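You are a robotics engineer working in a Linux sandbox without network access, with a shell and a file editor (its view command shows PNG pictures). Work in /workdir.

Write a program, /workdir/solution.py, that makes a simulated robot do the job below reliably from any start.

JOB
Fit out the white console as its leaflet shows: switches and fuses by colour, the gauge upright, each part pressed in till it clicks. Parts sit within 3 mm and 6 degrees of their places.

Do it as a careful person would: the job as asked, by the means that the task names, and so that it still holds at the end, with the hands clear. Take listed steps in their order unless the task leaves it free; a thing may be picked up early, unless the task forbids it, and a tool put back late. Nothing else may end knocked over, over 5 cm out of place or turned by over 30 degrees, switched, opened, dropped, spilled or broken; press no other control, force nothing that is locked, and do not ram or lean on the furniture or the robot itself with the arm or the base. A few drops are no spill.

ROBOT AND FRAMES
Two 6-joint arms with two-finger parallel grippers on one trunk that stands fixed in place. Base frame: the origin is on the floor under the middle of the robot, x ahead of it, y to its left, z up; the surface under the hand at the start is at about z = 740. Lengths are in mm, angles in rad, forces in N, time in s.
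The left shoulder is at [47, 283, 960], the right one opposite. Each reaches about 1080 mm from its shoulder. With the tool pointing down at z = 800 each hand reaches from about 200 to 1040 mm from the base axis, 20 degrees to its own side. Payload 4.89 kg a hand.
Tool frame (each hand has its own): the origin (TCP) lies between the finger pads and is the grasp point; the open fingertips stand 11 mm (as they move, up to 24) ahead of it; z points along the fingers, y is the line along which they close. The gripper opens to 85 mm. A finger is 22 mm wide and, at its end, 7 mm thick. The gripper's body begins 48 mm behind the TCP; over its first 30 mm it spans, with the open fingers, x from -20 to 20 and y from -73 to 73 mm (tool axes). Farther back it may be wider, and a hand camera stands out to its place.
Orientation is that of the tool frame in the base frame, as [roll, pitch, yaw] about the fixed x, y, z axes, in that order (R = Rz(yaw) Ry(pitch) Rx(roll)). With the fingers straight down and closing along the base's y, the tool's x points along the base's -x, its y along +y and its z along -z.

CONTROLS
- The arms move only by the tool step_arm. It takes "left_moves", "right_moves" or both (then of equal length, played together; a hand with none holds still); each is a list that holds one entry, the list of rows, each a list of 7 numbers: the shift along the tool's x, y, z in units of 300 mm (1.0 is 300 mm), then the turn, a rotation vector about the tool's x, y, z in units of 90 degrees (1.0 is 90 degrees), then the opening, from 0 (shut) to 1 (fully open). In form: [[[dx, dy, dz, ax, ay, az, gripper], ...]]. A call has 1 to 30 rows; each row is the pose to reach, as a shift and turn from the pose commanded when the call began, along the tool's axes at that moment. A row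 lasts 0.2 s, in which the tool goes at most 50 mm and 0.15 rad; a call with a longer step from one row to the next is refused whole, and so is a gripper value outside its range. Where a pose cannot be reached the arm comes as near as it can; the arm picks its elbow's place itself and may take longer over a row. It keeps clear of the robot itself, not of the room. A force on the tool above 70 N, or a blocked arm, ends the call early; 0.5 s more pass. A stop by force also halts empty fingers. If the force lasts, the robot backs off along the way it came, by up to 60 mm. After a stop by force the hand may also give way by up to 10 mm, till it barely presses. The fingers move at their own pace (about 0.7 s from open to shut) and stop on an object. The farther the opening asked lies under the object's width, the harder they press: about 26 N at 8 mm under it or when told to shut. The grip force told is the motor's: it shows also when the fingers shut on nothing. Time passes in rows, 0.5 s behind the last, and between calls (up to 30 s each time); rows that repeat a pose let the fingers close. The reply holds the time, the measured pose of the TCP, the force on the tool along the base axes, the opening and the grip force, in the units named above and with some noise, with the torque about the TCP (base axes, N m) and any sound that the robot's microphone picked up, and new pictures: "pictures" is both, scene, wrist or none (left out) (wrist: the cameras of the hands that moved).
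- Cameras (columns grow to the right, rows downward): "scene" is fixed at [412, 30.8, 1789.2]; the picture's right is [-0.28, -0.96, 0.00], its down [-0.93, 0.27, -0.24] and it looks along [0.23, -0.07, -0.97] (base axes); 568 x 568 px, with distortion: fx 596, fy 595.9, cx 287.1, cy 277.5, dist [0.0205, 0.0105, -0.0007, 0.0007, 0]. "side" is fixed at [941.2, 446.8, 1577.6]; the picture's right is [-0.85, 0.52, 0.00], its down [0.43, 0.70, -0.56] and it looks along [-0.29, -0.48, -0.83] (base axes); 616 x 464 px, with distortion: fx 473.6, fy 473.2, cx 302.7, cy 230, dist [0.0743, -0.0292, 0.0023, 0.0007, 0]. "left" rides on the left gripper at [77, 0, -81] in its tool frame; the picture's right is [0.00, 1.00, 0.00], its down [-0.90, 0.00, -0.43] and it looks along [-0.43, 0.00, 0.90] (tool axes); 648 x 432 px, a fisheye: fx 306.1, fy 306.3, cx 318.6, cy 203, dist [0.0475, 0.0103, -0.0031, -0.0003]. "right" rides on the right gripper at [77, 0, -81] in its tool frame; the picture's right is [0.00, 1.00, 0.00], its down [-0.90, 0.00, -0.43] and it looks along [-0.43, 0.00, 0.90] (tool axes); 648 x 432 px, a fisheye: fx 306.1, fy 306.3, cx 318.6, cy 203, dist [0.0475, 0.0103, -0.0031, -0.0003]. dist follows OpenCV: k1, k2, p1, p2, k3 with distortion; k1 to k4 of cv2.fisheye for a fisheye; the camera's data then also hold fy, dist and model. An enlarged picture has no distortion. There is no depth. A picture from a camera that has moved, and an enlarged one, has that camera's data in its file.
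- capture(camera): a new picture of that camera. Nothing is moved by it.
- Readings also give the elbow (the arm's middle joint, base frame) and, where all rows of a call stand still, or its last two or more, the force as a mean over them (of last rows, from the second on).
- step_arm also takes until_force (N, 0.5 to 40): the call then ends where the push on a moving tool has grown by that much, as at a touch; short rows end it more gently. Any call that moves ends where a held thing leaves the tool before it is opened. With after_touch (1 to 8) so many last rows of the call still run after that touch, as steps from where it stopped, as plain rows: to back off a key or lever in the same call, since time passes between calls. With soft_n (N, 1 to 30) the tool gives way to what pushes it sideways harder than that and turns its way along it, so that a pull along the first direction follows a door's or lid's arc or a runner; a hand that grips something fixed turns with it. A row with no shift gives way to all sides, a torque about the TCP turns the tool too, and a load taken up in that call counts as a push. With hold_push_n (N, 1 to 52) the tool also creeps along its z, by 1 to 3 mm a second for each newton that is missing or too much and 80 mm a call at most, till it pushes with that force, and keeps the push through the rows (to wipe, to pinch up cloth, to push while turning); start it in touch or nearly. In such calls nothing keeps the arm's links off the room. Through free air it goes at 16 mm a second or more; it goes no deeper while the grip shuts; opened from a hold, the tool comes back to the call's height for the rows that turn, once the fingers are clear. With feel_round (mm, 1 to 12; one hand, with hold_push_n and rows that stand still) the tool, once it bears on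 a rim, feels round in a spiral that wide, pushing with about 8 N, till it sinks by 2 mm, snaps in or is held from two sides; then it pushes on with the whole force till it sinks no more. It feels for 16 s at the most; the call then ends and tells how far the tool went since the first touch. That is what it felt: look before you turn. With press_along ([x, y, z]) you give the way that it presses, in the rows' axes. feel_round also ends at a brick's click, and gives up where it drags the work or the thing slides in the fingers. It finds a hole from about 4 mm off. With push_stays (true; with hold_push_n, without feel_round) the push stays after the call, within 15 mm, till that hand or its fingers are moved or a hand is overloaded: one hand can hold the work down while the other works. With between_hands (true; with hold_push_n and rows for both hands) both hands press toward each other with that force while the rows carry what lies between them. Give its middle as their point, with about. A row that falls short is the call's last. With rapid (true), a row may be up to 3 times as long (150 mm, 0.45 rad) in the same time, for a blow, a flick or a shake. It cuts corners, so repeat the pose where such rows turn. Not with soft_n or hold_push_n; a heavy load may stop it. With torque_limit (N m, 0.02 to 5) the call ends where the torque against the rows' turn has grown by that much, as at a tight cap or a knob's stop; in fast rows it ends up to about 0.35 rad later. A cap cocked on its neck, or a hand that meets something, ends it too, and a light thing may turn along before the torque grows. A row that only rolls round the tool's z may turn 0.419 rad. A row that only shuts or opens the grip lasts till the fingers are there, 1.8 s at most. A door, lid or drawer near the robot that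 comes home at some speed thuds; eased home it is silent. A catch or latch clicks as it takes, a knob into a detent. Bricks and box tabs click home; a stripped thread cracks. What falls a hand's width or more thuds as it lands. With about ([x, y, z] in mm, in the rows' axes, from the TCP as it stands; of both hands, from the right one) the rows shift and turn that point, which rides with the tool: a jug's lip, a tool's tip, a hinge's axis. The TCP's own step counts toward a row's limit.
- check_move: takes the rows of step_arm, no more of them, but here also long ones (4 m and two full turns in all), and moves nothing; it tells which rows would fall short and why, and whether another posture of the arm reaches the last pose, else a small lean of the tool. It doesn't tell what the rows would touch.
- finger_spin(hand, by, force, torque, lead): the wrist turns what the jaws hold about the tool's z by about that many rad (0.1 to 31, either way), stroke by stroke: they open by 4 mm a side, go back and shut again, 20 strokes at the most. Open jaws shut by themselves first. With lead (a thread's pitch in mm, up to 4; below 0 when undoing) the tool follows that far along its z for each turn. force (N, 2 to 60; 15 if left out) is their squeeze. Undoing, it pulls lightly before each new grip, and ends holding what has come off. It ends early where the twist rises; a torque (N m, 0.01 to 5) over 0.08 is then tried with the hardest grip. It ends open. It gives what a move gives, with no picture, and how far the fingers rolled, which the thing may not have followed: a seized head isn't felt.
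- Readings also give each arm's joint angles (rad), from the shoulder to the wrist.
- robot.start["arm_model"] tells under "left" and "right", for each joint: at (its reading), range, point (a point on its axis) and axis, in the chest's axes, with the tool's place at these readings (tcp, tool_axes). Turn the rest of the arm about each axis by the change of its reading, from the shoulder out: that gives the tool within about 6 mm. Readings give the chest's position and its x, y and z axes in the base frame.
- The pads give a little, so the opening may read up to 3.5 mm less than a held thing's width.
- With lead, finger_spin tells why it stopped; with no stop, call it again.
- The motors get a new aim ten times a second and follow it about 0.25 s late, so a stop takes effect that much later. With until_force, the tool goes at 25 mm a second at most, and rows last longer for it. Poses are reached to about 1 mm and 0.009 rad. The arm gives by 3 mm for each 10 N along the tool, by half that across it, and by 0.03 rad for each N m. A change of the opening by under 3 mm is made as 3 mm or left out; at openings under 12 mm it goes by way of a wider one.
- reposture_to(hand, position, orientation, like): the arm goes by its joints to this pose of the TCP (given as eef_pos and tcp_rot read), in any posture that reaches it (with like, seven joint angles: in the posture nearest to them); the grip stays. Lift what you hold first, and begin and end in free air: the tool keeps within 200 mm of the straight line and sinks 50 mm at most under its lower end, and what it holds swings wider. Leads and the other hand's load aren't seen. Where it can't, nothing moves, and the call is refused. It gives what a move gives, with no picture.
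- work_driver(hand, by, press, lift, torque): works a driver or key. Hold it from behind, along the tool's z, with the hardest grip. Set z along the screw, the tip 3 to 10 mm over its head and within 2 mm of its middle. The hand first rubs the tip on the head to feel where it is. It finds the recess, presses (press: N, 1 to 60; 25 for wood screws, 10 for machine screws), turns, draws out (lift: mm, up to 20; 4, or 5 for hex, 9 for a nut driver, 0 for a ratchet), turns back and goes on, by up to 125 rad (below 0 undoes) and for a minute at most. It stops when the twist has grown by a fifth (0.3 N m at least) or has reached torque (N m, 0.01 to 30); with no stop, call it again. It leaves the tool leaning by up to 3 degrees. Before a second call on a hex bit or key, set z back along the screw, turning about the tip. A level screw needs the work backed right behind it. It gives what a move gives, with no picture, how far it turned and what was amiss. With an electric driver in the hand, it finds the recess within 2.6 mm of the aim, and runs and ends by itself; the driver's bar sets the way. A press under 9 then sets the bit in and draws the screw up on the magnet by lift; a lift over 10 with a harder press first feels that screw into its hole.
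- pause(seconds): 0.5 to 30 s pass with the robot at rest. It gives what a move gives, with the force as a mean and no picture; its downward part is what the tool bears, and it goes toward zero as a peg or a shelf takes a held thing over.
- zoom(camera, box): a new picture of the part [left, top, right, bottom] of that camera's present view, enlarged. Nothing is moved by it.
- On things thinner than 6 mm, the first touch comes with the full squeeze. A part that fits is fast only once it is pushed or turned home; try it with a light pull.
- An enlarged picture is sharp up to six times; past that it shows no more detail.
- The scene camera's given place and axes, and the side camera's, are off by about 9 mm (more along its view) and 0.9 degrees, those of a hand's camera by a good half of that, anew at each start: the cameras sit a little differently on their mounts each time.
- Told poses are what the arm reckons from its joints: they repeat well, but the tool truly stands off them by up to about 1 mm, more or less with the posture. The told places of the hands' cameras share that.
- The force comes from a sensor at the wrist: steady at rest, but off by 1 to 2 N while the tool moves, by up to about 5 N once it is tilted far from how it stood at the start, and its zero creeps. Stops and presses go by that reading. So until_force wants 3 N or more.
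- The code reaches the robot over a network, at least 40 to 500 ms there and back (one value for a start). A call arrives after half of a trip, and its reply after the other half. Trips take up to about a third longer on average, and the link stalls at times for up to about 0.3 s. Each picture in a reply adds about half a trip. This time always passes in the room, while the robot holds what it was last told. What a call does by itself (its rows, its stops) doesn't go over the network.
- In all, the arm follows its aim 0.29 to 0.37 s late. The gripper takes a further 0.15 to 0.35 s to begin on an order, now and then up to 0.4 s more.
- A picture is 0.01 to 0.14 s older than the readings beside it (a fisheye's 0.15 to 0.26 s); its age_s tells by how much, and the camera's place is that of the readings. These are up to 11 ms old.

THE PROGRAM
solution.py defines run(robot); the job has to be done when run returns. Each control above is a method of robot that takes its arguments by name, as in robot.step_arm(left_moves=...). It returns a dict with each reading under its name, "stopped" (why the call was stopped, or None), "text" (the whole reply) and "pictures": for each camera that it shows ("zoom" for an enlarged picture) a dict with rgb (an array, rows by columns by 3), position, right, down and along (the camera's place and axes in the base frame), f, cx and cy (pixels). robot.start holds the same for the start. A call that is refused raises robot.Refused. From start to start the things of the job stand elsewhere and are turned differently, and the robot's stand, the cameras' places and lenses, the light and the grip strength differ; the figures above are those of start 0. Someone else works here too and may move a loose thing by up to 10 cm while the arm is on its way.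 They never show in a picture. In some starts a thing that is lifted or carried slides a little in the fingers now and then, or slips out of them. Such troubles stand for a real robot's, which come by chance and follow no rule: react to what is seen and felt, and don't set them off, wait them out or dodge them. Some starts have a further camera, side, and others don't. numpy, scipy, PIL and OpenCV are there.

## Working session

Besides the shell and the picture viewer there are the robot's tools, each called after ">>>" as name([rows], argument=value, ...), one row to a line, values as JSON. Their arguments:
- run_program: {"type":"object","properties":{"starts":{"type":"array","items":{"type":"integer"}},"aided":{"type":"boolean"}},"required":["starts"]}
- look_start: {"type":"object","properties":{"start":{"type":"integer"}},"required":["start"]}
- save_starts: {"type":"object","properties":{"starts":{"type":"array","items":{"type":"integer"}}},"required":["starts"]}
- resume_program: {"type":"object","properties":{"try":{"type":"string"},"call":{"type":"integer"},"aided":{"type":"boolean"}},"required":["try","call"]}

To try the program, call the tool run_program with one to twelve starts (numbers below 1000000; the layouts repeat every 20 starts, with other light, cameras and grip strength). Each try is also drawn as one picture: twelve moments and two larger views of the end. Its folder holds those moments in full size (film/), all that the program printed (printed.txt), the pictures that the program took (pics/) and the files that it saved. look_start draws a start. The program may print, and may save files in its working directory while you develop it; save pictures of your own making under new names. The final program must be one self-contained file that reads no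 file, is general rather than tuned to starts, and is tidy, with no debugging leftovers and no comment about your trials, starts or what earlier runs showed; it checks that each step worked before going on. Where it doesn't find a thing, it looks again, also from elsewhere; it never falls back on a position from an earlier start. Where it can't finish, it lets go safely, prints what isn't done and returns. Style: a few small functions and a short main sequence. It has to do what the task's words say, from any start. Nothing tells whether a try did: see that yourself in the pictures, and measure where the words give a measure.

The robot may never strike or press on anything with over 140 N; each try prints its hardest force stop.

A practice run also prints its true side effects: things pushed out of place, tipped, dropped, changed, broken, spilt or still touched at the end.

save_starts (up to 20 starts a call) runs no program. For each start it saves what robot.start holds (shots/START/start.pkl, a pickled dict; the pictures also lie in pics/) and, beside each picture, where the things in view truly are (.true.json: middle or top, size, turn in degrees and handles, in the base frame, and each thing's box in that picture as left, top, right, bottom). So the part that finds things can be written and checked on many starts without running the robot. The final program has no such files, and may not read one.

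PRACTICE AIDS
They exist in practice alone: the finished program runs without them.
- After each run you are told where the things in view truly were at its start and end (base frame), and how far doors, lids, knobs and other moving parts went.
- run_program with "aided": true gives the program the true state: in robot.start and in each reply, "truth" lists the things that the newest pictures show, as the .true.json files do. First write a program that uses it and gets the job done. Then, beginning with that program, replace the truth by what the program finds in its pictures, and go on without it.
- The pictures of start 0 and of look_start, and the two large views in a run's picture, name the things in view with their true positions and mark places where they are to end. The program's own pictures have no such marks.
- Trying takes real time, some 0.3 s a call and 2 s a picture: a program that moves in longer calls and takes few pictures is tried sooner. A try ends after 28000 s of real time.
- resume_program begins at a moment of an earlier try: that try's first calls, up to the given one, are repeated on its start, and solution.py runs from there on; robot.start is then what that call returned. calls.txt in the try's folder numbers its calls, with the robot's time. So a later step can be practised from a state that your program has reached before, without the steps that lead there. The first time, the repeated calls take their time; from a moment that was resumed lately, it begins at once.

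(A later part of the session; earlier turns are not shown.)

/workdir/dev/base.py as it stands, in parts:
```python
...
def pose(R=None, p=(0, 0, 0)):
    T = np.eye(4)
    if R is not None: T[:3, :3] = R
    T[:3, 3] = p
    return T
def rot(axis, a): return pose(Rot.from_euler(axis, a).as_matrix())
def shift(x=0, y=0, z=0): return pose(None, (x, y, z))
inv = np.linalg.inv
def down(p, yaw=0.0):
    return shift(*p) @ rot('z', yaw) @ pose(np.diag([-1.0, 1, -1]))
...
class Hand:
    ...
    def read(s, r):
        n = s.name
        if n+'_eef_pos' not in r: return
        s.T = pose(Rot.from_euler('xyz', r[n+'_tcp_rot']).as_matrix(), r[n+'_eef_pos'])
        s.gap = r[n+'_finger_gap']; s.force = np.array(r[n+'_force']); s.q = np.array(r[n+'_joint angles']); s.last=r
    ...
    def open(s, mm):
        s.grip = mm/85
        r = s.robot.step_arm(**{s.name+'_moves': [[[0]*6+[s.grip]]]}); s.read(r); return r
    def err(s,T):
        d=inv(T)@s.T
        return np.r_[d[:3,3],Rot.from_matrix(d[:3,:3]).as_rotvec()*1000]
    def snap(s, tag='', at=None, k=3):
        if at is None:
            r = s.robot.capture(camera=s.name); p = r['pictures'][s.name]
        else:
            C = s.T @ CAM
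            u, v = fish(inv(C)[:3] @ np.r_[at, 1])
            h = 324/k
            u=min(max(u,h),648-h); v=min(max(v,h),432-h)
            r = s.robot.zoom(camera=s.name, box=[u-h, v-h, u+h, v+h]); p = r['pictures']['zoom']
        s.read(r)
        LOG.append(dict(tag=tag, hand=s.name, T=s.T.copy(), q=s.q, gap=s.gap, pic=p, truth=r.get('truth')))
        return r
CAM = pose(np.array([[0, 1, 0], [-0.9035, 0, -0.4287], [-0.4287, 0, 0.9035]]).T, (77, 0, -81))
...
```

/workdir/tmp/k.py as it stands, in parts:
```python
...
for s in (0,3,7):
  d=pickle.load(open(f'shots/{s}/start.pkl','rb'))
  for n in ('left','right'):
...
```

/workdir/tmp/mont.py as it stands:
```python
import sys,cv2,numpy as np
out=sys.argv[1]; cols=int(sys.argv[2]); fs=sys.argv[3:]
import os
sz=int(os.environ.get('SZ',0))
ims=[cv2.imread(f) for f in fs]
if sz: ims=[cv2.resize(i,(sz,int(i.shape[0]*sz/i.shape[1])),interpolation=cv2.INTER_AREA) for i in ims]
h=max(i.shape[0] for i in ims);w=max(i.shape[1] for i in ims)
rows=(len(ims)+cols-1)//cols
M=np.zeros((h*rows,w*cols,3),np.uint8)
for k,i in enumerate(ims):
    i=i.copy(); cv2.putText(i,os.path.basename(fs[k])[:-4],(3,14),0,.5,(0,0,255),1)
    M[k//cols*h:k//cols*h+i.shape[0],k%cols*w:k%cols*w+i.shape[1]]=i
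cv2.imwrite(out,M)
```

>>> run_program(starts=[0], aided=true)

```text
start 0: the program ran to its end; ended at 528 s after 294 calls; force stops 0; side effects: none; picture: runs/004_start0/film.png
truly, at the start (base frame, mm): green rocker switch middle [745.0, 123.0, 757.0], turned -64.0 degrees; white rocker switch middle [553.0, 119.0, 752.0], turned -56.0 degrees; red rocker switch middle [704.0, 188.0, 757.0], turned -77.0 degrees; blue rocker switch middle [630.0, 218.0, 757.0], turned -99.0 degrees; yellow rocker switch middle [700.0, 278.0, 752.0], turned 160.0 degrees; red fuse middle [900.0, 235.0, 742.0], turned 70.0 degrees; purple fuse middle [887.0, 88.0, 742.0], turned 180.0 degrees; blue fuse middle [789.0, 216.0, 748.0], turned 76.0 degrees; yellow fuse middle [761.0, 292.0, 742.0], turned -159.0 degrees; green fuse middle [854.0, 198.0, 742.0], turned -97.0 degrees; volt gauge middle [870.0, -290.0, 755.0], turned 113.0 degrees; black power outlet middle [575.0, -270.0, 756.0], turned 51.0 degrees; blue dust cap middle [588.0, -170.0, 750.0], turned -175.0 degrees; orange horn button middle [558.0, -19.0, 757.0], turned 128.0 degrees; grey battery switch middle [794.0, -454.0, 763.0], turned 57.0 degrees; red battery key middle [594.0, -433.0, 748.0], turned -50.0 degrees
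truly, at the end (base frame, mm): green rocker switch middle [745.0, 123.0, 757.0], turned -64.0 degrees; white rocker switch middle [553.0, 119.0, 752.0], turned -56.0 degrees; red rocker switch middle [704.0, 188.0, 757.0], turned -77.0 degrees; blue rocker switch middle [630.0, 218.0, 757.0], turned -99.0 degrees; yellow rocker switch middle [700.0, 278.0, 752.0], turned 160.0 degrees; red fuse middle [900.0, 235.0, 742.0], turned 70.0 degrees; purple fuse middle [887.0, 88.0, 742.0], turned 180.0 degrees; blue fuse middle [789.0, 216.0, 748.0], turned 76.0 degrees; yellow fuse middle [761.0, 292.0, 742.0], turned -159.0 degrees; green fuse middle [854.0, 198.0, 742.0], turned -97.0 degrees; volt gauge middle [870.0, -290.0, 755.0], turned 113.0 degrees; black power outlet middle [575.0, -270.0, 756.0], turned 51.0 degrees; blue dust cap middle [588.0, -170.0, 750.0], turned -175.0 degrees; orange horn button middle [558.0, -19.0, 757.0], turned 128.0 degrees; grey battery switch middle [794.0, -454.0, 763.0], turned 57.0 degrees; red battery key middle [594.0, -433.0, 748.0], turned -50.0 degrees
-1.   -0.4   0.16  3.46 -0.26  1.5 ]
 [-0.01  0.59 -0.46  3.46 -0.26  1.5 ]]
left 70 None (-0.48218910669793846, -1.2456828652533907, np.float64(722.6938849214266)) [0.48 0.89 0.   0.97 1.89 1.65 1.25]
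[[ 0.51  0.21  0.07 -0.94  0.27 -3.93]
 [ 0.58  0.14  0.07 -0.94  0.27 -3.93]
 [-0.84 -0.25  0.19  7.04 -3.72  5.04]
 [-0.04  0.65  0.12  0.25  0.27 -3.93]]
left -70 None (-0.4426255758068006, 1.2421040678227773, np.float64(719.1313460914407)) [ 0.44  0.88  0.    0.99  1.89  1.5  -1.24]
[[-0.37  0.23 -0.45  1.82  7.27  2.76]
 [-0.22  0.31  0.04  1.66 -1.73  0.77]
 [-0.02  0.09  0.22  1.66 -1.73  0.77]
 [-0.09 -0.61 -0.78  1.66 -1.73  0.77]]
left 150 None (-0.392023753686862, -2.5684199373791103, np.float64(630.0281651245319)) [0.39 0.72 0.   1.38 2.32 1.43 2.57]
left -150 None (-0.5318612340945004, 2.566356961040009, np.float64(647.9537308472813)) [ 0.53  0.76  0.    1.31  2.29  1.72 -2.57]
left 0 None (-0.4627651048733403, 0.0016573682902210362, np.float64(587.2316769910828)) [ 0.46  0.68  0.    1.54  2.65  1.58 -0.  ]
left 0 None (-0.4601128607194078, 0.002402116999254793, np.float64(814.8472754287338)) [ 0.46  1.32  0.    0.14  1.21  1.57 -0.  ]
left 0 None (-0.46018967037297986, 0.00040138831715042064, np.float64(774.1347615471716)) [0.46 1.12 0.   0.65 1.68 1.57 0.  ]
[[ 0.17  0.62 -0.42  0.64  1.73 -0.49]
 [-0.4  -0.36  0.53  0.64  1.73 -0.49]
 [ 0.04  0.36 -0.43  0.64  1.73 -0.49]
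 [ 0.03 -0.54 -0.33 -1.55 -7.27 -0.5 ]]
None [-0.85 -1.9  -0.34  1.22 -1.61  4.8 ] [ 0.23  0.41  0.    2.24  2.87  0.81 -1.26]
120 None [ 1.    1.06 -0.28  1.81 -1.   -0.42] [0.07 0.14 0.   2.27 2.48 0.79 0.11] [-0.2  0.1  0.5]
: [[1.0, 0.0001, 0.0001], [-0.0001, 1.0, 0.0], [-0.0001, 0.0, 1.0]]
80 None [ 0.1  -0.57 -0.33 -3.2  -0.99 -1.83] [0.14 0.25 0.   2.27 2.66 0.79 0.19] [-0.6  0.   0.3]
60 None [-0.4   0.21  0.67 -0.19  1.13 -1.13] [0.17 0.3  0.   2.26 2.73 0.8  0.24] [-0.5 -0.2  0.7]
45 None [-0.3   0.14  0.03 -1.19  1.13 -1.13] [0.19 0.35 0.   2.25 2.79 0.8  0.27] [-0.7  0.1  0.6]
40 None [-0.4  -0.35 -0.23 -1.19  1.13 -1.13] [0.2  0.36 0.   2.25 2.81 0.8  0.28] [-0.2 -0.1  0.8]
37 None [ 0.2  -0.07 -0.41  6.79 -3.22  7.5 ] [0.21 0.36 0.   2.25 2.82 0.81 0.3 ] [-0.2 -0.1  0.6]
: [[1.0, 0.0, 0.0], [0.0, 1.0, 0.0], [0.0, 0.0, 1.0]]
stopped in row 6 (right hand): the force on the tool changed by as much as was asked (hand on the other arm); the commanded pose now lies on the row's line, as far along as the tool got [-0.4   0.28  1.93 -2.19  1.13 -1.12] [-0.4 -0.5  1.1]
```

```bash
cd /workdir; d=$(ls -d runs/* | tail -1); echo $d; cat $d/printed.txt | sed 's/np.float64//g' | cut -c1-200 | head -100
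```

```text
runs/004_start0
right 0 None (0.31819868110219496, 0.0006039450378332871, (704.2016055800564)) [0.32 0.8  0.   1.06 1.78 1.57 0.  ]
[[-0.03 -0.73 -0.16  3.55 -4.27  0.45]
 [ 0.42  0.78 -0.22 -1.63  3.73  0.44]
 [-0.72  0.12  0.88 -1.63  3.73  0.44]
 [ 0.27 -0.64 -0.34  3.55 -3.27  0.45]]
right 70 None (0.2966191660312375, -1.2426955462402656, (653.4785194116238)) [ 0.3   0.72  0.    1.29  2.04  1.49 -1.24]
[[-0.48  0.32  0.46  1.52  0.27 -0.82]
 [-0.39  0.22 -0.75  1.52  0.27 -0.82]
 [ 0.76 -0.72  0.15 -6.58 -1.73  0.17]
 [-0.31  0.12  0.25  1.52  0.27 -0.82]]
right -70 None (0.34023289560963155, 1.2445807854212942, (659.413371979035)) [0.34 0.73 0.   1.26 2.02 1.65 1.24]
[[ 0.28  0.02  0.09 -1.43  1.26  1.89]
 [ 0.42  0.15 -0.12 -1.6   1.27 -0.1 ]
 [-0.39 -0.75  0.05 -1.6   1.27 -0.1 ]
 [-0.44  0.61  0.06 -0.6   1.27 -0.1 ]]
right 150 None (0.3922830330653221, -2.557519596456296, (585.0336545739117)) [ 0.39  0.63  0.    1.55  2.4   1.72 -2.56]
right -150 None (0.23931028467794216, 2.558489805408473, (566.0171435859316)) [0.24 0.59 0.   1.61 2.42 1.42 2.56]
right 0 None (0.3204307558177632, 0.00617814130621044, (522.0379179526382)) [0.32 0.56 0.   1.76 2.76 1.58 0.01]
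right 0 None (0.319052915022028, -0.0004887889885005441, (815.664349693212)) [0.32 1.34 0.   0.12 1.02 1.57 0.  ]
right 0 None (0.31729129770395426, -0.0022918358723347998, (710.4951517571728)) [ 0.32  0.93  0.    1.03  1.87  1.57 -0.  ]
[[ 0.1  -0.25 -0.32 -1.45  3.73 -1.55]
 [ 0.29 -0.18 -0.21  3.73 -3.27 -1.55]
 [ 0.19 -0.21 -0.22  3.72 -5.27 -1.54]
 [-0.51  0.74  0.63 -2.26  3.73  7.42]]
left 0 None (-0.46190410820046285, 0.0006857038634982898, (768.2746524142078)) [0.46 1.   0.   0.7  1.61 1.58 0.  ]
[[-0.02  0.45  2.75 -4.73  3.73  1.51]
 [ 0.13  0.27  0.05 -4.55  1.73 -0.49]
 [-1.   -0.4   0.16  3.46 -0.26  1.5 ]
 [-0.01  0.59 -0.46  3.46 -0.26  1.5 ]]
left 70 None (-0.48218910669793846, -1.2456828652533907, (722.6938849214266)) [0.48 0.89 0.   0.97 1.89 1.65 1.25]
[[ 0.51  0.21  0.07 -0.94  0.27 -3.93]
 [ 0.58  0.14  0.07 -0.94  0.27 -3.93]
 [-0.84 -0.25  0.19  7.04 -3.72  5.04]
 [-0.04  0.65  0.12  0.25  0.27 -3.93]]
left -70 None (-0.4426255758068006, 1.2421040678227773, (719.1313460914407)) [ 0.44  0.88  0.    0.99  1.89  1.5  -1.24]
[[-0.37  0.23 -0.45  1.82  7.27  2.76]
 [-0.22  0.31  0.04  1.66 -1.73  0.77]
 [-0.02  0.09  0.22  1.66 -1.73  0.77]
 [-0.09 -0.61 -0.78  1.66 -1.73  0.77]]
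left 150 None (-0.392023753686862, -2.5684199373791103, (630.0281651245319)) [0.39 0.72 0.   1.38 2.32 1.43 2.57]
left -150 None (-0.5318612340945004, 2.566356961040009, (647.9537308472813)) [ 0.53  0.76  0.    1.31  2.29  1.72 -2.57]
left 0 None (-0.4627651048733403, 0.0016573682902210362, (587.2316769910828)) [ 0.46  0.68  0.    1.54  2.65  1.58 -0.  ]
left 0 None (-0.4601128607194078, 0.002402116999254793, (814.8472754287338)) [ 0.46  1.32  0.    0.14  1.21  1.57 -0.  ]
left 0 None (-0.46018967037297986, 0.00040138831715042064, (774.1347615471716)) [0.46 1.12 0.   0.65 1.68 1.57 0.  ]
[[ 0.17  0.62 -0.42  0.64  1.73 -0.49]
 [-0.4  -0.36  0.53  0.64  1.73 -0.49]
 [ 0.04  0.36 -0.43  0.64  1.73 -0.49]
 [ 0.03 -0.54 -0.33 -1.55 -7.27 -0.5 ]]
None [-0.85 -1.9  -0.34  1.22 -1.61  4.8 ] [ 0.23  0.41  0.    2.24  2.87  0.81 -1.26]
120 None [ 1.    1.06 -0.28  1.81 -1.   -0.42] [0.07 0.14 0.   2.27 2.48 0.79 0.11] [-0.2  0.1  0.5]
: [[1.0, 0.0001, 0.0001], [-0.0001, 1.0, 0.0], [-0.0001, 0.0, 1.0]]
80 None [ 0.1  -0.57 -0.33 -3.2  -0.99 -1.83] [0.14 0.25 0.   2.27 2.66 0.79 0.19] [-0.6  0.   0.3]
60 None [-0.4   0.21  0.67 -0.19  1.13 -1.13] [0.17 0.3  0.   2.26 2.73 0.8  0.24] [-0.5 -0.2  0.7]
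45 None [-0.3   0.14  0.03 -1.19  1.13 -1.13] [0.19 0.35 0.   2.25 2.79 0.8  0.27] [-0.7  0.1  0.6]
40 None [-0.4  -0.35 -0.23 -1.19  1.13 -1.13] [0.2  0.36 0.   2.25 2.81 0.8  0.28] [-0.2 -0.1  0.8]
37 None [ 0.2  -0.07 -0.41  6.79 -3.22  7.5 ] [0.21 0.36 0.   2.25 2.82 0.81 0.3 ] [-0.2 -0.1  0.6]
: [[1.0, 0.0, 0.0], [0.0, 1.0, 0.0], [0.0, 0.0, 1.0]]
stopped in row 6 (right hand): the force on the tool changed by as much as was asked (hand on the other arm); the commanded pose now lies on the row's line, as far along as the tool got [-0.4   0.28  
```

```bash
cd /workdir; d=runs/004_start0; ls $d/pics/*.png | xargs -n1 basename | tr '\n' ' ' | tail -c 300; python3 tmp/mont.py tmp/a.png 3 $(ls $d/pics/*zoom*.png | sed -n '17,19p') $(ls $d/pics/*zoom*.png | tail -2) $(ls $d/pics/*side*.png | tail -1)
cat > dev/e3.py <<'E'
import sys; sys.path.insert(0,'/workdir/dev')
from base import *
def run(robot):
    R=Hand(robot,'right')
    C=R.T.copy()
    def to(T,hold=0):
        nonlocal C
        d=inv(C)@T; v=Rot.from_matrix(d[:3,:3]).as_rotvec()
        n=max(1,math.ceil(np.linalg.norm(d[:3,3])/40),math.ceil(np.linalg.norm(v)/.13))
        R.read(robot.step_arm(right_moves=[[[*(d[:3,3]*k/n/300),*(v*k/n/(math.pi/2)),1] for k in list(range(1,n+1))+[n]*hold]]))
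        C=T.copy()
    g=np.random.default_rng(0)
    for i in range(12):
        T=down((500+g.uniform(-60,60),-250+g.uniform(-60,60),900+g.uniform(-40,40)),g.uniform(-1,1))@rot('y',g.uniform(-.3,.3))
        to(T); e=R.err(T); R.read(robot.pause(seconds=1)); print(e,R.err(T))
    T=down((500,-250,900),0.3); to(T)
    for i in range(12):
        to(T@shift(.2*i,0,0)); print(R.err(T),R.q,R.T[:3,3])
    for i in range(8):
        to(T@rot('y',.002*i)); print(R.err(T),R.q)
E
cp dev/e3.py solution.py
```

```text
6_zoom.png 260_zoom.png 266_zoom.png 270_zoom.png 274_zoom.png 280_zoom.png 284_zoom.png 289_zoom.png 294_zoom.png 298_zoom.png 303_zoom.png 308_zoom.png 313_zoom.png 321_left.png 322_right.png 323_zoom.png 324_zoom.png 330_left.png 331_right.png 332_zoom.png 333_zoom.png 335_side.png 336_scene.png 
```

View /workdir/tmp/a.png

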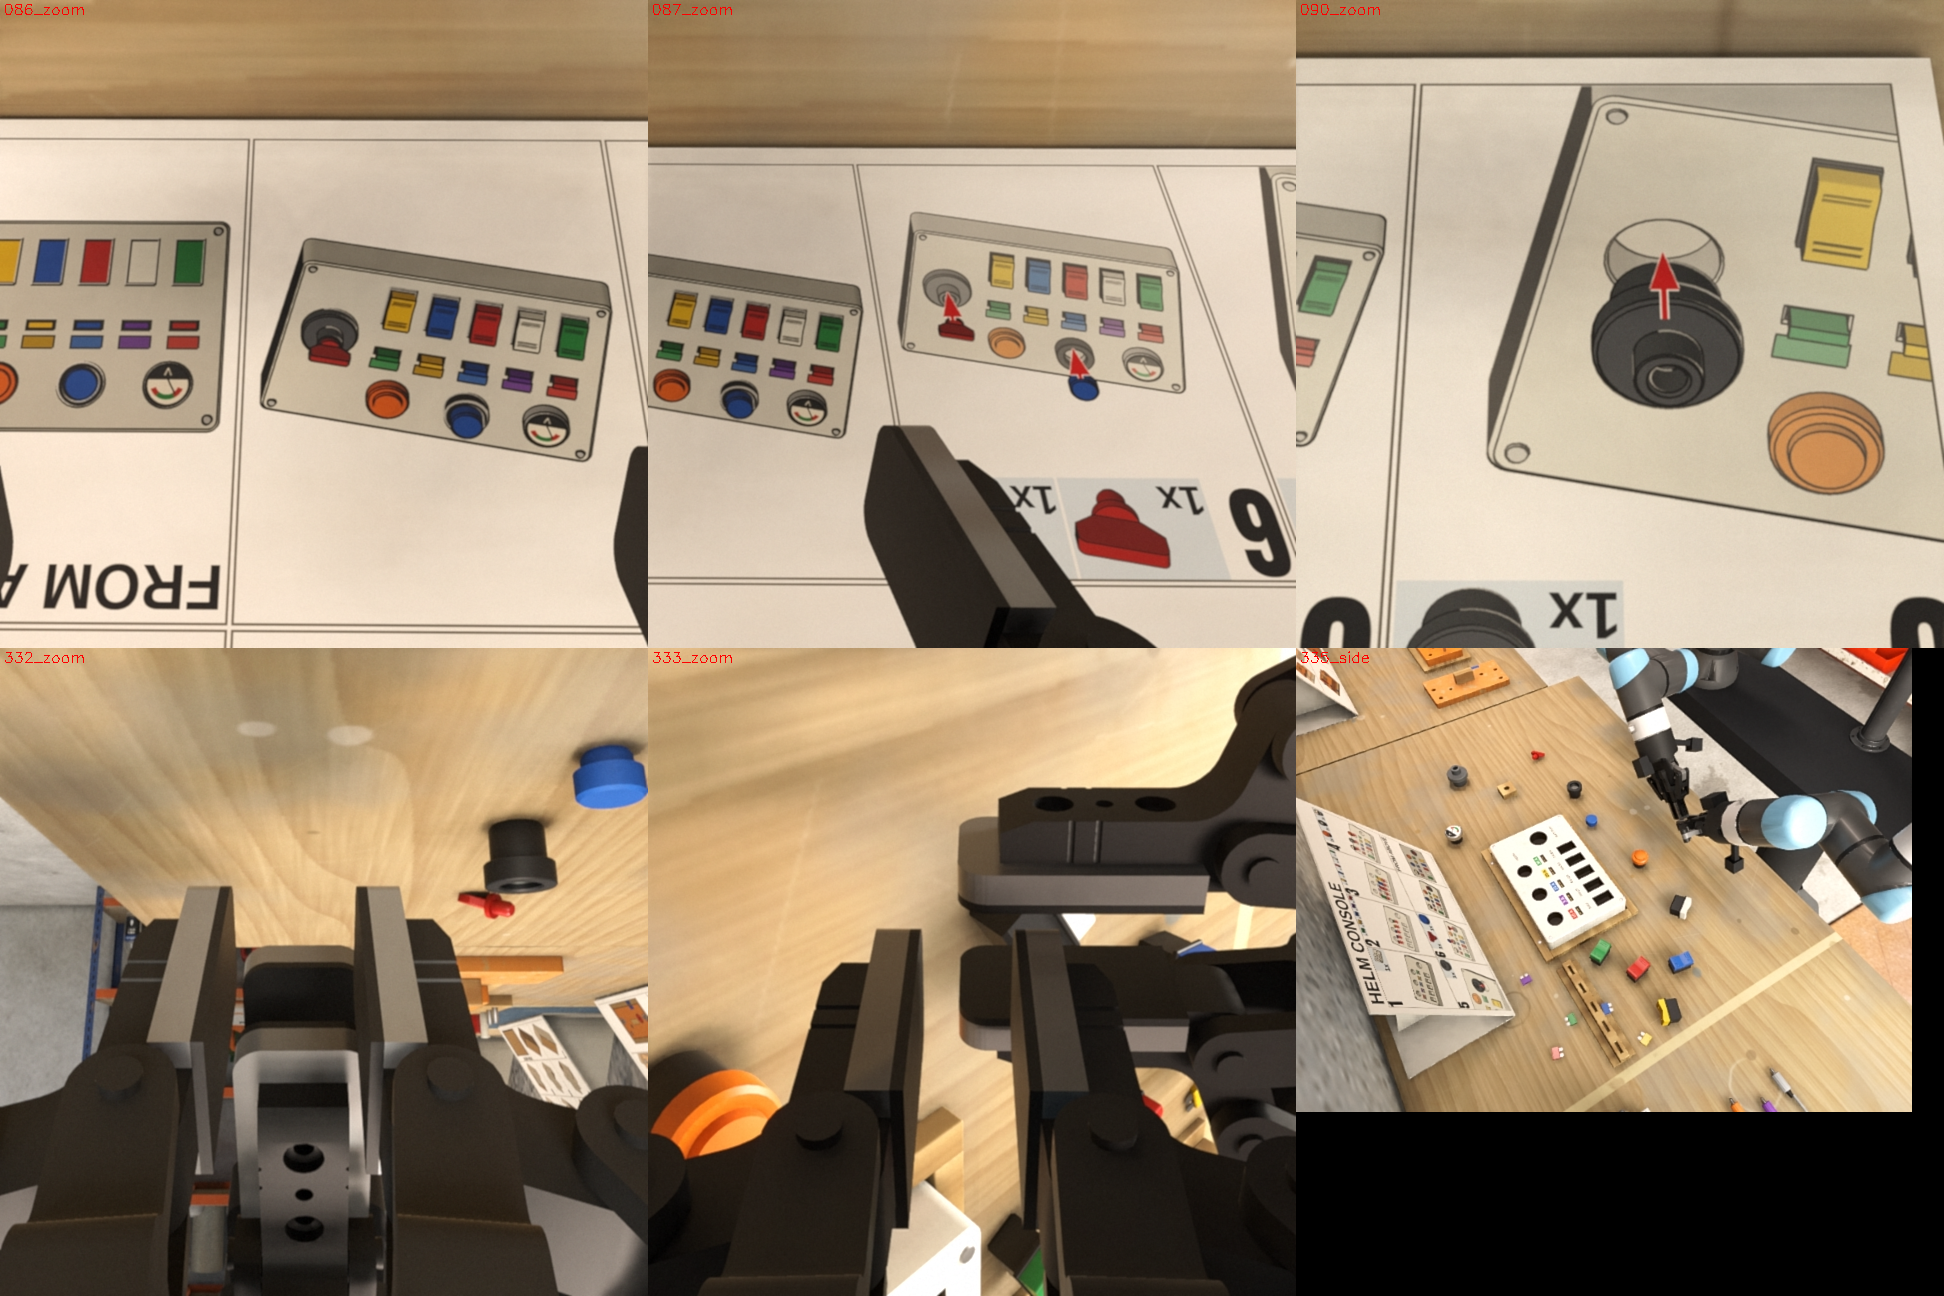

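>>> run_program(starts=[0], aided=true)

```text
start 0: the program ran to its end; ended at 65 s after 45 calls; force stops 0; side effects: none; picture: runs/005_start0/film.png
truly, at the start (base frame, mm): green rocker switch middle [745.0, 123.0, 757.0], turned -64.0 degrees; white rocker switch middle [553.0, 119.0, 752.0], turned -56.0 degrees; red rocker switch middle [704.0, 188.0, 757.0], turned -77.0 degrees; blue rocker switch middle [630.0, 218.0, 757.0], turned -99.0 degrees; yellow rocker switch middle [700.0, 278.0, 752.0], turned 160.0 degrees; red fuse middle [900.0, 235.0, 742.0], turned 70.0 degrees; purple fuse middle [887.0, 88.0, 742.0], turned 180.0 degrees; blue fuse middle [789.0, 216.0, 748.0], turned 76.0 degrees; yellow fuse middle [761.0, 292.0, 742.0], turned -159.0 degrees; green fuse middle [854.0, 198.0, 742.0], turned -97.0 degrees; volt gauge middle [870.0, -290.0, 755.0], turned 113.0 degrees; black power outlet middle [575.0, -270.0, 756.0], turned 51.0 degrees; blue dust cap middle [588.0, -170.0, 750.0], turned -175.0 degrees; orange horn button middle [558.0, -19.0, 757.0], turned 128.0 degrees; grey battery switch middle [794.0, -454.0, 763.0], turned 57.0 degrees; red battery key middle [594.0, -433.0, 748.0], turned -50.0 degrees
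truly, at the end (base frame, mm): green rocker switch middle [745.0, 123.0, 757.0], turned -64.0 degrees; white rocker switch middle [553.0, 119.0, 752.0], turned -56.0 degrees; red rocker switch middle [704.0, 188.0, 757.0], turned -77.0 degrees; blue rocker switch middle [630.0, 218.0, 757.0], turned -99.0 degrees; yellow rocker switch middle [700.0, 278.0, 752.0], turned 160.0 degrees; red fuse middle [900.0, 235.0, 742.0], turned 70.0 degrees; purple fuse middle [887.0, 88.0, 742.0], turned 180.0 degrees; blue fuse middle [789.0, 216.0, 748.0], turned 76.0 degrees; yellow fuse middle [761.0, 292.0, 742.0], turned -159.0 degrees; green fuse middle [854.0, 198.0, 742.0], turned -97.0 degrees; volt gauge middle [870.0, -290.0, 755.0], turned 113.0 degrees; black power outlet middle [575.0, -270.0, 756.0], turned 51.0 degrees; blue dust cap middle [588.0, -170.0, 750.0], turned -175.0 degrees; orange horn button middle [558.0, -19.0, 757.0], turned 128.0 degrees; grey battery switch middle [794.0, -454.0, 763.0], turned 57.0 degrees; red battery key middle [594.0, -433.0, 748.0], turned -50.0 degrees
 -1.58  0.77 -0.21] [0.32 0.2  0.47 0.47 0.77 1.78]
[-0.3   0.35 -0.06  5.64  2.72 -0.51] [-0.24 -0.06 -0.16  1.64 -1.28 -0.51]
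[ 0.13 -0.46 -0.39  1.59  2.79  0.38] [-0.04 -0.32 -0.49  1.57  0.79  1.38]
[-0.18 -0.21 -0.03  4.21  0.31 -4.49] [-0.19 -0.21 -0.13  5.38  1.32 -2.5 ]
[ 0.03  0.49 -0.16 -1.63  1.03 -0.58] [ 0.18  0.33 -0.27 -1.83  0.03 -3.58]
[ 0.01  0.29  0.26  4.26 -2.59 -3.31] [ 0.08  0.21  0.28  4.45 -2.59 -4.29]
[-0.19  0.32 -0.26 -3.42 -0.67  1.72] [-0.01  0.23 -0.48 -3.42 -0.67  1.72]
[ 0.06  0.03 -0.01 -2.43 -3.21 -3.01] [-0.08  0.14  0.13 -2.89 -2.21 -1.09]
[ 0.48  0.15  0.   -1.59  0.   -1.59] [ 0.08  0.1   0.    2.13  2.23  1.57 -0.22] [ 499.5 -250.   900. ]
[ 0.51  0.05  0.   -1.59  0.   -1.59] [ 0.08  0.1   0.    2.13  2.23  1.57 -0.22] [ 499.5 -250.1  900. ]
[ 0.51  0.05  0.   -1.59  0.   -1.59] [ 0.08  0.1   0.    2.13  2.23  1.57 -0.22] [ 499.5 -250.1  900. ]
[ 0.51  0.05  0.   -1.59  0.   -1.59] [ 0.08  0.1   0.    2.13  2.23  1.57 -0.22] [ 499.5 -250.1  900. ]
[ 0.51  0.05  0.   -1.59  0.   -1.59] [ 0.08  0.1   0.    2.13  2.23  1.57 -0.22] [ 499.5 -250.1  900. ]
[ 0.51  0.05  0.   -1.59  0.   -1.59] [ 0.08  0.1   0.    2.13  2.23  1.57 -0.22] [ 499.5 -250.1  900. ]
[ 0.51  0.05  0.   -1.59  0.   -1.59] [ 0.08  0.1   0.    2.13  2.23  1.57 -0.22] [ 499.5 -250.1  900. ]
[ 2.12 -0.08  0.1  -1.59  0.   -1.59] [ 0.08  0.1   0.    2.14  2.23  1.57 -0.22] [ 498.  -250.7  899.9]
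[ 2.21 -0.05  0.1  -1.59  0.   -1.59] [ 0.08  0.1   0.    2.14  2.23  1.57 -0.22] [ 497.9 -250.7  899.9]
[ 2.21 -0.05  0.1  -1.59  0.   -1.59] [ 0.08  0.1   0.    2.14  2.23  1.57 -0.22] [ 497.9 -250.7  899.9]
[ 2.21 -0.05  0.1  -1.59  0.   -1.59] [ 0.08  0.1   0.    2.14  2.23  1.57 -0.22] [ 497.9 -250.7  899.9]
[ 2.21 -0.05  0.1  -1.59  0.   -1.59] [ 0.08  0.1   0.    2.14  2.23  1.57 -0.22] [ 497.9 -250.7  899.9]
[ 0.35  0.21  0.   -1.59  0.   -1.59] [ 0.08  0.1   0.    2.13  2.23  1.57 -0.22]
[ 0.35  0.21  0.   -1.59  0.   -1.59] [ 0.08  0.1   0.    2.13  2.23  1.57 -0.22]
[ 0.35  0.21  0.   -1.59  0.   -1.59] [ 0.08  0.1   0.    2.13  2.23  1.57 -0.22]
[ 0.35  0.21  0.   -1.59  0.   -1.59] [ 0.08  0.1   0.    2.13  2.23  1.57 -0.22]
[ 0.32  0.31 -0.1   5.6   5.   -1.61] [ 0.08  0.1   0.    2.13  2.23  1.58 -0.22]
[ 0.13  0.25 -0.1  -0.4  12.   -1.59] [ 0.08  0.1   0.    2.12  2.22  1.57 -0.22]
[ 0.23  0.28 -0.1   1.6  12.   -1.6 ] [ 0.08  0.1   0.    2.12  2.22  1.57 -0.22]
[ 0.23  0.28 -0.1   1.6  12.   -1.6 ] [ 0.08  0.1   0.    2.12  2.22  1.57 -0.22]
```

```bash
cd /workdir; d=$(ls -d runs/* | tail -1); head -22 $d/printed.txt
```

```text
[ 0.28  0.1  -0.38  0.47 -2.96 -0.35] [ 0.14 -0.1  -0.2   0.66 -1.96 -1.33]
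[ 0.37  0.43 -0.25  2.96 -3.05 -5.16] [ 0.34  0.23 -0.06  2.45 -3.05 -3.23]
[ 0.4  -0.22 -0.15 -1.29  0.21 -2.21] [ 0.19 -0.12 -0.08 -1.29  0.21 -2.21]
[ 0.04 -0.33 -0.29  5.64 -0.61  1.02] [-0.09 -0.38 -0.28  3.64  1.39  1.01]
[ 0.48  0.04  0.48 -1.58  0.77 -0.21] [0.32 0.2  0.47 0.47 0.77 1.78]
[-0.3   0.35 -0.06  5.64  2.72 -0.51] [-0.24 -0.06 -0.16  1.64 -1.28 -0.51]
[ 0.13 -0.46 -0.39  1.59  2.79  0.38] [-0.04 -0.32 -0.49  1.57  0.79  1.38]
[-0.18 -0.21 -0.03  4.21  0.31 -4.49] [-0.19 -0.21 -0.13  5.38  1.32 -2.5 ]
[ 0.03  0.49 -0.16 -1.63  1.03 -0.58] [ 0.18  0.33 -0.27 -1.83  0.03 -3.58]
[ 0.01  0.29  0.26  4.26 -2.59 -3.31] [ 0.08  0.21  0.28  4.45 -2.59 -4.29]
[-0.19  0.32 -0.26 -3.42 -0.67  1.72] [-0.01  0.23 -0.48 -3.42 -0.67  1.72]
[ 0.06  0.03 -0.01 -2.43 -3.21 -3.01] [-0.08  0.14  0.13 -2.89 -2.21 -1.09]
[ 0.48  0.15  0.   -1.59  0.   -1.59] [ 0.08  0.1   0.    2.13  2.23  1.57 -0.22] [ 499.5 -250.   900. ]
[ 0.51  0.05  0.   -1.59  0.   -1.59] [ 0.08  0.1   0.    2.13  2.23  1.57 -0.22] [ 499.5 -250.1  900. ]
[ 0.51  0.05  0.   -1.59  0.   -1.59] [ 0.08  0.1   0.    2.13  2.23  1.57 -0.22] [ 499.5 -250.1  900. ]
[ 0.51  0.05  0.   -1.59  0.   -1.59] [ 0.08  0.1   0.    2.13  2.23  1.57 -0.22] [ 499.5 -250.1  900. ]
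[ 0.51  0.05  0.   -1.59  0.   -1.59] [ 0.08  0.1   0.    2.13  2.23  1.57 -0.22] [ 499.5 -250.1  900. ]
[ 0.51  0.05  0.   -1.59  0.   -1.59] [ 0.08  0.1   0.    2.13  2.23  1.57 -0.22] [ 499.5 -250.1  900. ]
[ 0.51  0.05  0.   -1.59  0.   -1.59] [ 0.08  0.1   0.    2.13  2.23  1.57 -0.22] [ 499.5 -250.1  900. ]
[ 2.12 -0.08  0.1  -1.59  0.   -1.59] [ 0.08  0.1   0.    2.14  2.23  1.57 -0.22] [ 498.  -250.7  899.9]
[ 2.21 -0.05  0.1  -1.59  0.   -1.59] [ 0.08  0.1   0.    2.14  2.23  1.57 -0.22] [ 497.9 -250.7  899.9]
[ 2.21 -0.05  0.1  -1.59  0.   -1.59] [ 0.08  0.1   0.    2.14  2.23  1.57 -0.22] [ 497.9 -250.7  899.9]
```

```bash
cd /workdir
cat > tmp/cal1.py <<'E'
import sys; sys.path.insert(0,'dev')
from base import *
L=pickle.load(open('runs/004_start0/log.pkl','rb'))
def camT(p): return pose(np.array([p['right'],p['down'],p['along']]).T,p['position'])
def twist(x): return pose(Rot.from_rotvec(x[3:6]).as_matrix(),x[:3])
def model(d):
    pitch,x0,yr,rw,rl,yf,fw,fl,yo,po,xo,ro,xb,yb,rb=d
    P=[];N=[]
    def rect(x,y,w,l):
        for s in(-1,1):
            for t in np.linspace(-.4,.4,6): P.append((x+s*w/2,y+t*l));N.append((s,0))
            for t in np.linspace(-.4,.4,6): P.append((x+t*w,y+s*l/2));N.append((0,s))
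    def circ(x,y,r):
        for a in np.arange(24)*math.pi/12: P.append((x+r*math.cos(a),y+r*math.sin(a)));N.append((math.cos(a),math.sin(a)))
    for i in range(5): rect(x0+pitch*i,yr,rw,rl); rect(x0+pitch*i,yf,fw,fl)
    for i in range(3): circ(xo+po*i,yo,ro)
    circ(xb,yb,rb)
    return np.c_[P,np.zeros(len(P))],np.c_[N,np.zeros(len(P))]
d0=np.array([37,-100,-45,22.5,38,10,21,6.3,58,65,-91,14.8,101,-7,18.6])
def proj(p,C,X):
    c=(X-C[:3,3])@C[:3,:3]; return c[:,:2]/c[:,2:]*p['f']+(p['cx'],p['cy'])
for mode in ('T','C'):
  for hand in ('right','left'):
    V=[l for l in L if l['tag']=='console' and l['hand']==hand]
    def pix(x,tan=False):
        K=shift(728,-63,778)@rot('z',-math.pi/2)@twist(x[:6]); P,N=model(d0+x[12:27]); out=[]
        if tan:P=P+np.cross((0,0,1),N)*.1
        for l in V:
            C=(l['T']@CAM if mode=='T' else camT(l['pic']))@twist(x[6:12])
            out.append(proj(l['pic'],C,P@K[:3,:3].T+K[:3,3]))
        return np.array(out)
    x=np.zeros(28)
    prior=np.r_[[30,30,30,.005,.005,.1],[5,5,5,.02,.02,.02],np.ones(15)*3,1];prior[13]=prior[14]=1e-3
    for it,R in enumerate([14,12,8,6,4,4,3,3,3,3]):
        u=pix(x);t=pix(x,1)-u;n=np.stack([-t[...,1],t[...,0]],-1);n/=np.linalg.norm(n,axis=-1,keepdims=True)
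        s=np.arange(-R,R+.1,.5);dd=[];ww=[]
        for k,l in enumerate(V):
            g=l['pic']['rgb'].max(2).astype(np.float32)
            q=(u[k][:,None]+n[k][:,None]*s[None,:,None]).astype(np.float32)
            pr=cv2.remap(g,q[...,0],q[...,1],cv2.INTER_LINEAR)
            gr=np.zeros_like(pr);gr[:,2:-2]=pr[:,4:]-pr[:,:-4]
            j=np.clip(gr.argmax(1),3,len(s)-4);i=np.arange(len(j))
            a,b,c=gr[i,j-1],gr[i,j],gr[i,j+1]
            dd.append(s[j]+.25*np.clip((a-c)/np.minimum(a-2*b+c,-1e-3),-2,2));ww.append(b>40)
        dd=np.array(dd)-x[27];ww=np.array(ww)*1.
        J=np.stack([((pix(x+np.eye(28)[i]*1e-4)-u)*n).sum(-1)/1e-4+(i==27) for i in range(28)],-1).reshape(-1,28)
        r=dd.ravel();dx=np.zeros(28)
        for _ in range(4):
            w=ww.ravel()/(1+((r-J@dx)/(R/4))**2)
            dx=np.linalg.solve(J.T@(J*w[:,None])+np.diag(1/prior**2),J.T@(w*r)-x/prior**2)
        x+=dx
    print(mode,hand,'K',x[:3],x[3:6]*1000,'X',x[6:9],x[9:12]*1000,'bias',x[27]);print(d0+x[12:27])
    for k in range(len(V)):
        w=ww[k]*(abs(dd[k])<2.5); sh=np.linalg.lstsq(n[k]*w[:,None],dd[k]*w,rcond=None)[0]
        print('   ',int(w.sum()),sh,round(float(np.median(abs(dd[k]-n[k]@sh)[w>0])),2),end=';')
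    print()
E
python3 tmp/cal1.py
```

```text
T right K [2.91 1.04 2.16] [-0.   -0.02  3.02] X [ 0.13  2.5  -0.73] [-5.83  1.41 -6.88] bias -0.49993744557428565
[  36.92 -100.    -45.     23.24   39.02    9.89   21.89    7.73   57.82   64.91  -91.04   15.64  100.6    -6.07   19.35]
    336 [ 0.13 -0.  ] 0.11;    324 [-0.06  0.02] 0.1;    327 [-0.21 -0.06] 0.11;    328 [0.27 0.05] 0.15;    326 [-0.02 -0.19] 0.09;    336 [-0.11  0.05] 0.11;    322 [-0.16  0.19] 0.28;    292 [0.14 0.02] 0.12;
T left K [2.4  1.02 1.28] [-1.09  0.46  1.91] X [ 3.17  1.12 -4.25] [ 0.74 -5.29 -1.34] bias -0.47680816321281905
[  37.   -100.    -45.     23.29   39.05    9.94   21.9     7.72   57.93   64.99  -90.99   15.64  100.96   -6.04   19.37]
    336 [0.31 0.25] 0.12;    336 [-0.07 -0.42] 0.1;    336 [0.08 0.08] 0.13;    336 [-0.13 -0.  ] 0.07;    336 [-0.16  0.12] 0.14;    336 [0.01 0.08] 0.1;    328 [-0.11 -0.24] 0.09;    307 [0.05 0.11] 0.1;
C right K [2.14 0.49 2.63] [0.24 0.96 2.51] X [ 0.26  2.2  -1.02] [-4.67  0.67 -7.12] bias -0.4822050575951341
[  36.99 -100.    -45.     23.26   39.08    9.99   21.9     7.72   57.99   65.    -91.     15.65  100.91   -6.02   19.36]
    336 [-0.06  0.05] 0.1;    325 [0.33 0.21] 0.12;    327 [-0.09 -0.11] 0.08;    328 [-0.38 -0.08] 0.13;    326 [0.38 0.12] 0.09;    336 [ 0.06 -0.17] 0.12;    321 [-0.23 -0.2 ] 0.11;    292 [-0.01  0.22] 0.11;
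C left K [1.85 0.44 0.58] [-3.22  2.36 -0.27] X [ 3.29  1.12 -4.6 ] [ 4.06 -6.    0.62] bias -0.533480770359904
[  37.21 -100.    -45.     23.47   39.32   10.27   22.08    7.81   58.59   65.4   -90.96   15.78  102.19   -5.78   19.53]
    336 [0.23 0.16] 0.09;    336 [-0.11  0.03] 0.09;    336 [0.03 0.09] 0.16;    336 [0.07 0.18] 0.11;    336 [-0.01 -0.15] 0.11;    336 [-0.05 -0.17] 0.1;    328 [-0.23 -0.18] 0.15;    307 [0.03 0.  ] 0.07;
```

```bash
cd /workdir
cat > tmp/f1.py <<'E'
import sys; sys.path.insert(0,'dev')
from base import *
def camT(p): return pose(np.array([p['right'],p['down'],p['along']]).T,p['position'])
def project(p,X,C=None):
    C=camT(p) if C is None else C
    c=(X-C[:3,3])@C[:3,:3]; r=np.hypot(c[...,0],c[...,1])+1e-9; t=np.arctan2(r,c[...,2]); k=p.get('dist')
    if p.get('model')=='fisheye': d=t*(1+k[0]*t**2+k[1]*t**4+k[2]*t**6+k[3]*t**8)
    else:
        d=np.tan(np.minimum(t,1.4))
        if k is not None: d=d*(1+k[0]*np.minimum(d,1)**2+k[1]*np.minimum(d,1)**4)
    return c[...,:2]*(d/r)[...,None]*p['f']+(p['cx'],p['cy'])
def rect(p,K,xs,ys):
    X,Y=np.meshgrid(xs,ys);P=np.stack([X,Y,0*X],-1)@K[:3,:3].T+K[:3,3]
    u=project(p,P).astype(np.float32)
    return cv2.remap(p['rgb'],u[...,0],u[...,1],cv2.INTER_LINEAR)
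def templ(a,res=2.5):
    g=np.arange(-130,130.1,res);X,Y=np.meshgrid(g,g);x=X*math.cos(a)+Y*math.sin(a);y=-X*math.sin(a)+Y*math.cos(a)
    t=np.ones_like(X)
    for i in range(5): t[(abs(x+100-37*i)<11.5)&(abs(y+45)<19.5)]=0; t[(abs(x+100-37*i)<11)&(abs(y-10)<3.5)]=0
    for cx,cy,r in((-91,58,15.5),(-26,58,15.5),(39,58,15.5),(101,-6,19.3)): t[np.hypot(x-cx,y-cy)<r]=0
    t=cv2.GaussianBlur(t,(0,0),.8);m=(abs(x)<125)&(abs(y)<78)
    return ((t-t[m].mean())*m).astype(np.float32),m.astype(np.float32)
def find(p):
    xs=np.arange(300,1100,2.5);ys=np.arange(-600,600,2.5)
    im=rect(p,shift(0,0,780),xs,ys).min(2).astype(np.float32);best=(0,)
    for a in np.radians(np.arange(-130,-49,3)):
        t,m=templ(a);r=cv2.matchTemplate(im,t,cv2.TM_CCOEFF_NORMED,mask=m);r[~np.isfinite(r)]=0;r[r>1]=0
        _,s,_,(i,j)=cv2.minMaxLoc(r)
        if s>best[0]:best=(s,xs[i]+130,ys[j]+130,a)
    return best
if __name__=='__main__':
  ims=[];Ks={}
  for s in range(20):
    d=pickle.load(open(f'shots/{s}/start.pkl','rb'))
    B={c:find(d['pictures'][c]) for c in('scene','left','right','side')}
    print(s,*[f'{c} {b[0]:.2f} {b[1]:.0f} {b[2]:.0f} {math.degrees(b[3]):.0f} |' for c,b in B.items()])
    b=B['scene'];K=shift(b[1],b[2],740)@rot('z',b[3]);Ks[s]=K
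    im=rect(d['pictures']['scene'],K,np.arange(-560,480,2.5),np.arange(400,-380,-2.5))
    cv2.putText(im,str(s),(5,25),0,1,(255,0,0),2);ims.append(im)
  pickle.dump(Ks,open('tmp/Ks.pkl','wb'))
  cv2.imwrite('tmp/a.png',np.vstack([np.hstack(ims[i:i+4]) for i in range(0,20,4)])[...,::-1])
E
time python3 tmp/f1.py
```

```text
0 scene 0.93 730 -68 -91 | left 0.59 725 -62 -91 | right 0.92 725 -68 -91 | side 0.93 720 -72 -91 |
1 scene 0.86 622 18 -91 | left 0.91 632 -12 -91 | right 0.94 628 -15 -91 | side 0.94 618 -10 -91 |
2 scene 0.90 655 -72 -91 | left 0.86 622 -58 -91 | right 0.91 630 -62 -88 | side 0.89 630 -75 -91 |
3 scene 0.91 615 115 -91 | left 0.91 618 142 -91 | right 0.91 635 130 -91 | side 0.91 628 132 -91 |
4 scene 0.92 690 45 -91 | left 0.89 675 22 -91 | right 0.86 670 38 -91 | side 0.91 675 32 -91 |
5 scene 0.90 745 18 -91 | left 0.90 730 40 -91 | right 0.92 735 30 -91 | side 0.86 732 15 -91 |
6 scene 0.87 662 -18 -91 | left 0.86 628 -32 -91 | right 0.92 625 -20 -91 | side 0.90 622 -5 -91 |
7 scene 0.91 625 115 -91 | left 0.80 618 88 -91 | right 0.90 632 95 -91 | side 0.91 628 92 -91 |
8 scene 0.78 690 -8 -88 | left 0.87 678 -12 -91 | right 0.88 685 -10 -91 | side 0.93 685 -12 -91 |
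9 scene 0.90 622 138 -91 | left 0.93 632 120 -91 | right 0.88 630 142 -91 | side 0.91 620 130 -91 |
10 scene 0.91 635 82 -91 | left 0.91 632 88 -91 | right 0.92 628 82 -91 | side 0.93 618 78 -91 |
11 scene 0.91 738 20 -91 | left 0.88 738 25 -91 | right 0.87 722 25 -91 | side 0.94 740 35 -91 |
12 scene 0.92 672 -12 -88 | left 0.62 672 -12 -88 | right 0.93 675 -18 -91 | side 0.90 698 -5 -91 |
13 scene 0.76 668 -18 -88 | left 0.89 680 -30 -91 | right 0.85 675 -15 -91 | side 0.94 675 -25 -91 |
14 scene 0.87 638 -18 -91 | left 0.93 625 -12 -91 | right 0.86 628 -20 -91 | side 0.92 628 -2 -91 |
15 scene 0.87 745 140 -91 | left 0.62 740 128 -91 | right 0.68 728 132 -91 | side 0.83 745 112 -91 |
16 scene 0.92 668 80 -91 | left 0.91 678 80 -91 | right 0.88 682 72 -91 | side 0.91 675 85 -91 |
17 scene 0.87 682 -18 -91 | left 0.89 680 -28 -91 | right 0.81 672 -22 -91 | side 0.92 670 -12 -91 |
18 scene 0.90 700 -22 -91 | left 0.91 722 -22 -91 | right 0.85 722 -20 -91 | side 0.90 745 -25 -88 |
19 scene 0.92 620 100 -91 | left 0.92 632 65 -91 | right 0.91 630 82 -91 | side 0.90 638 65 -91 |
real	0m32.084s
user	0m31.814s
sys	0m0.488s
```

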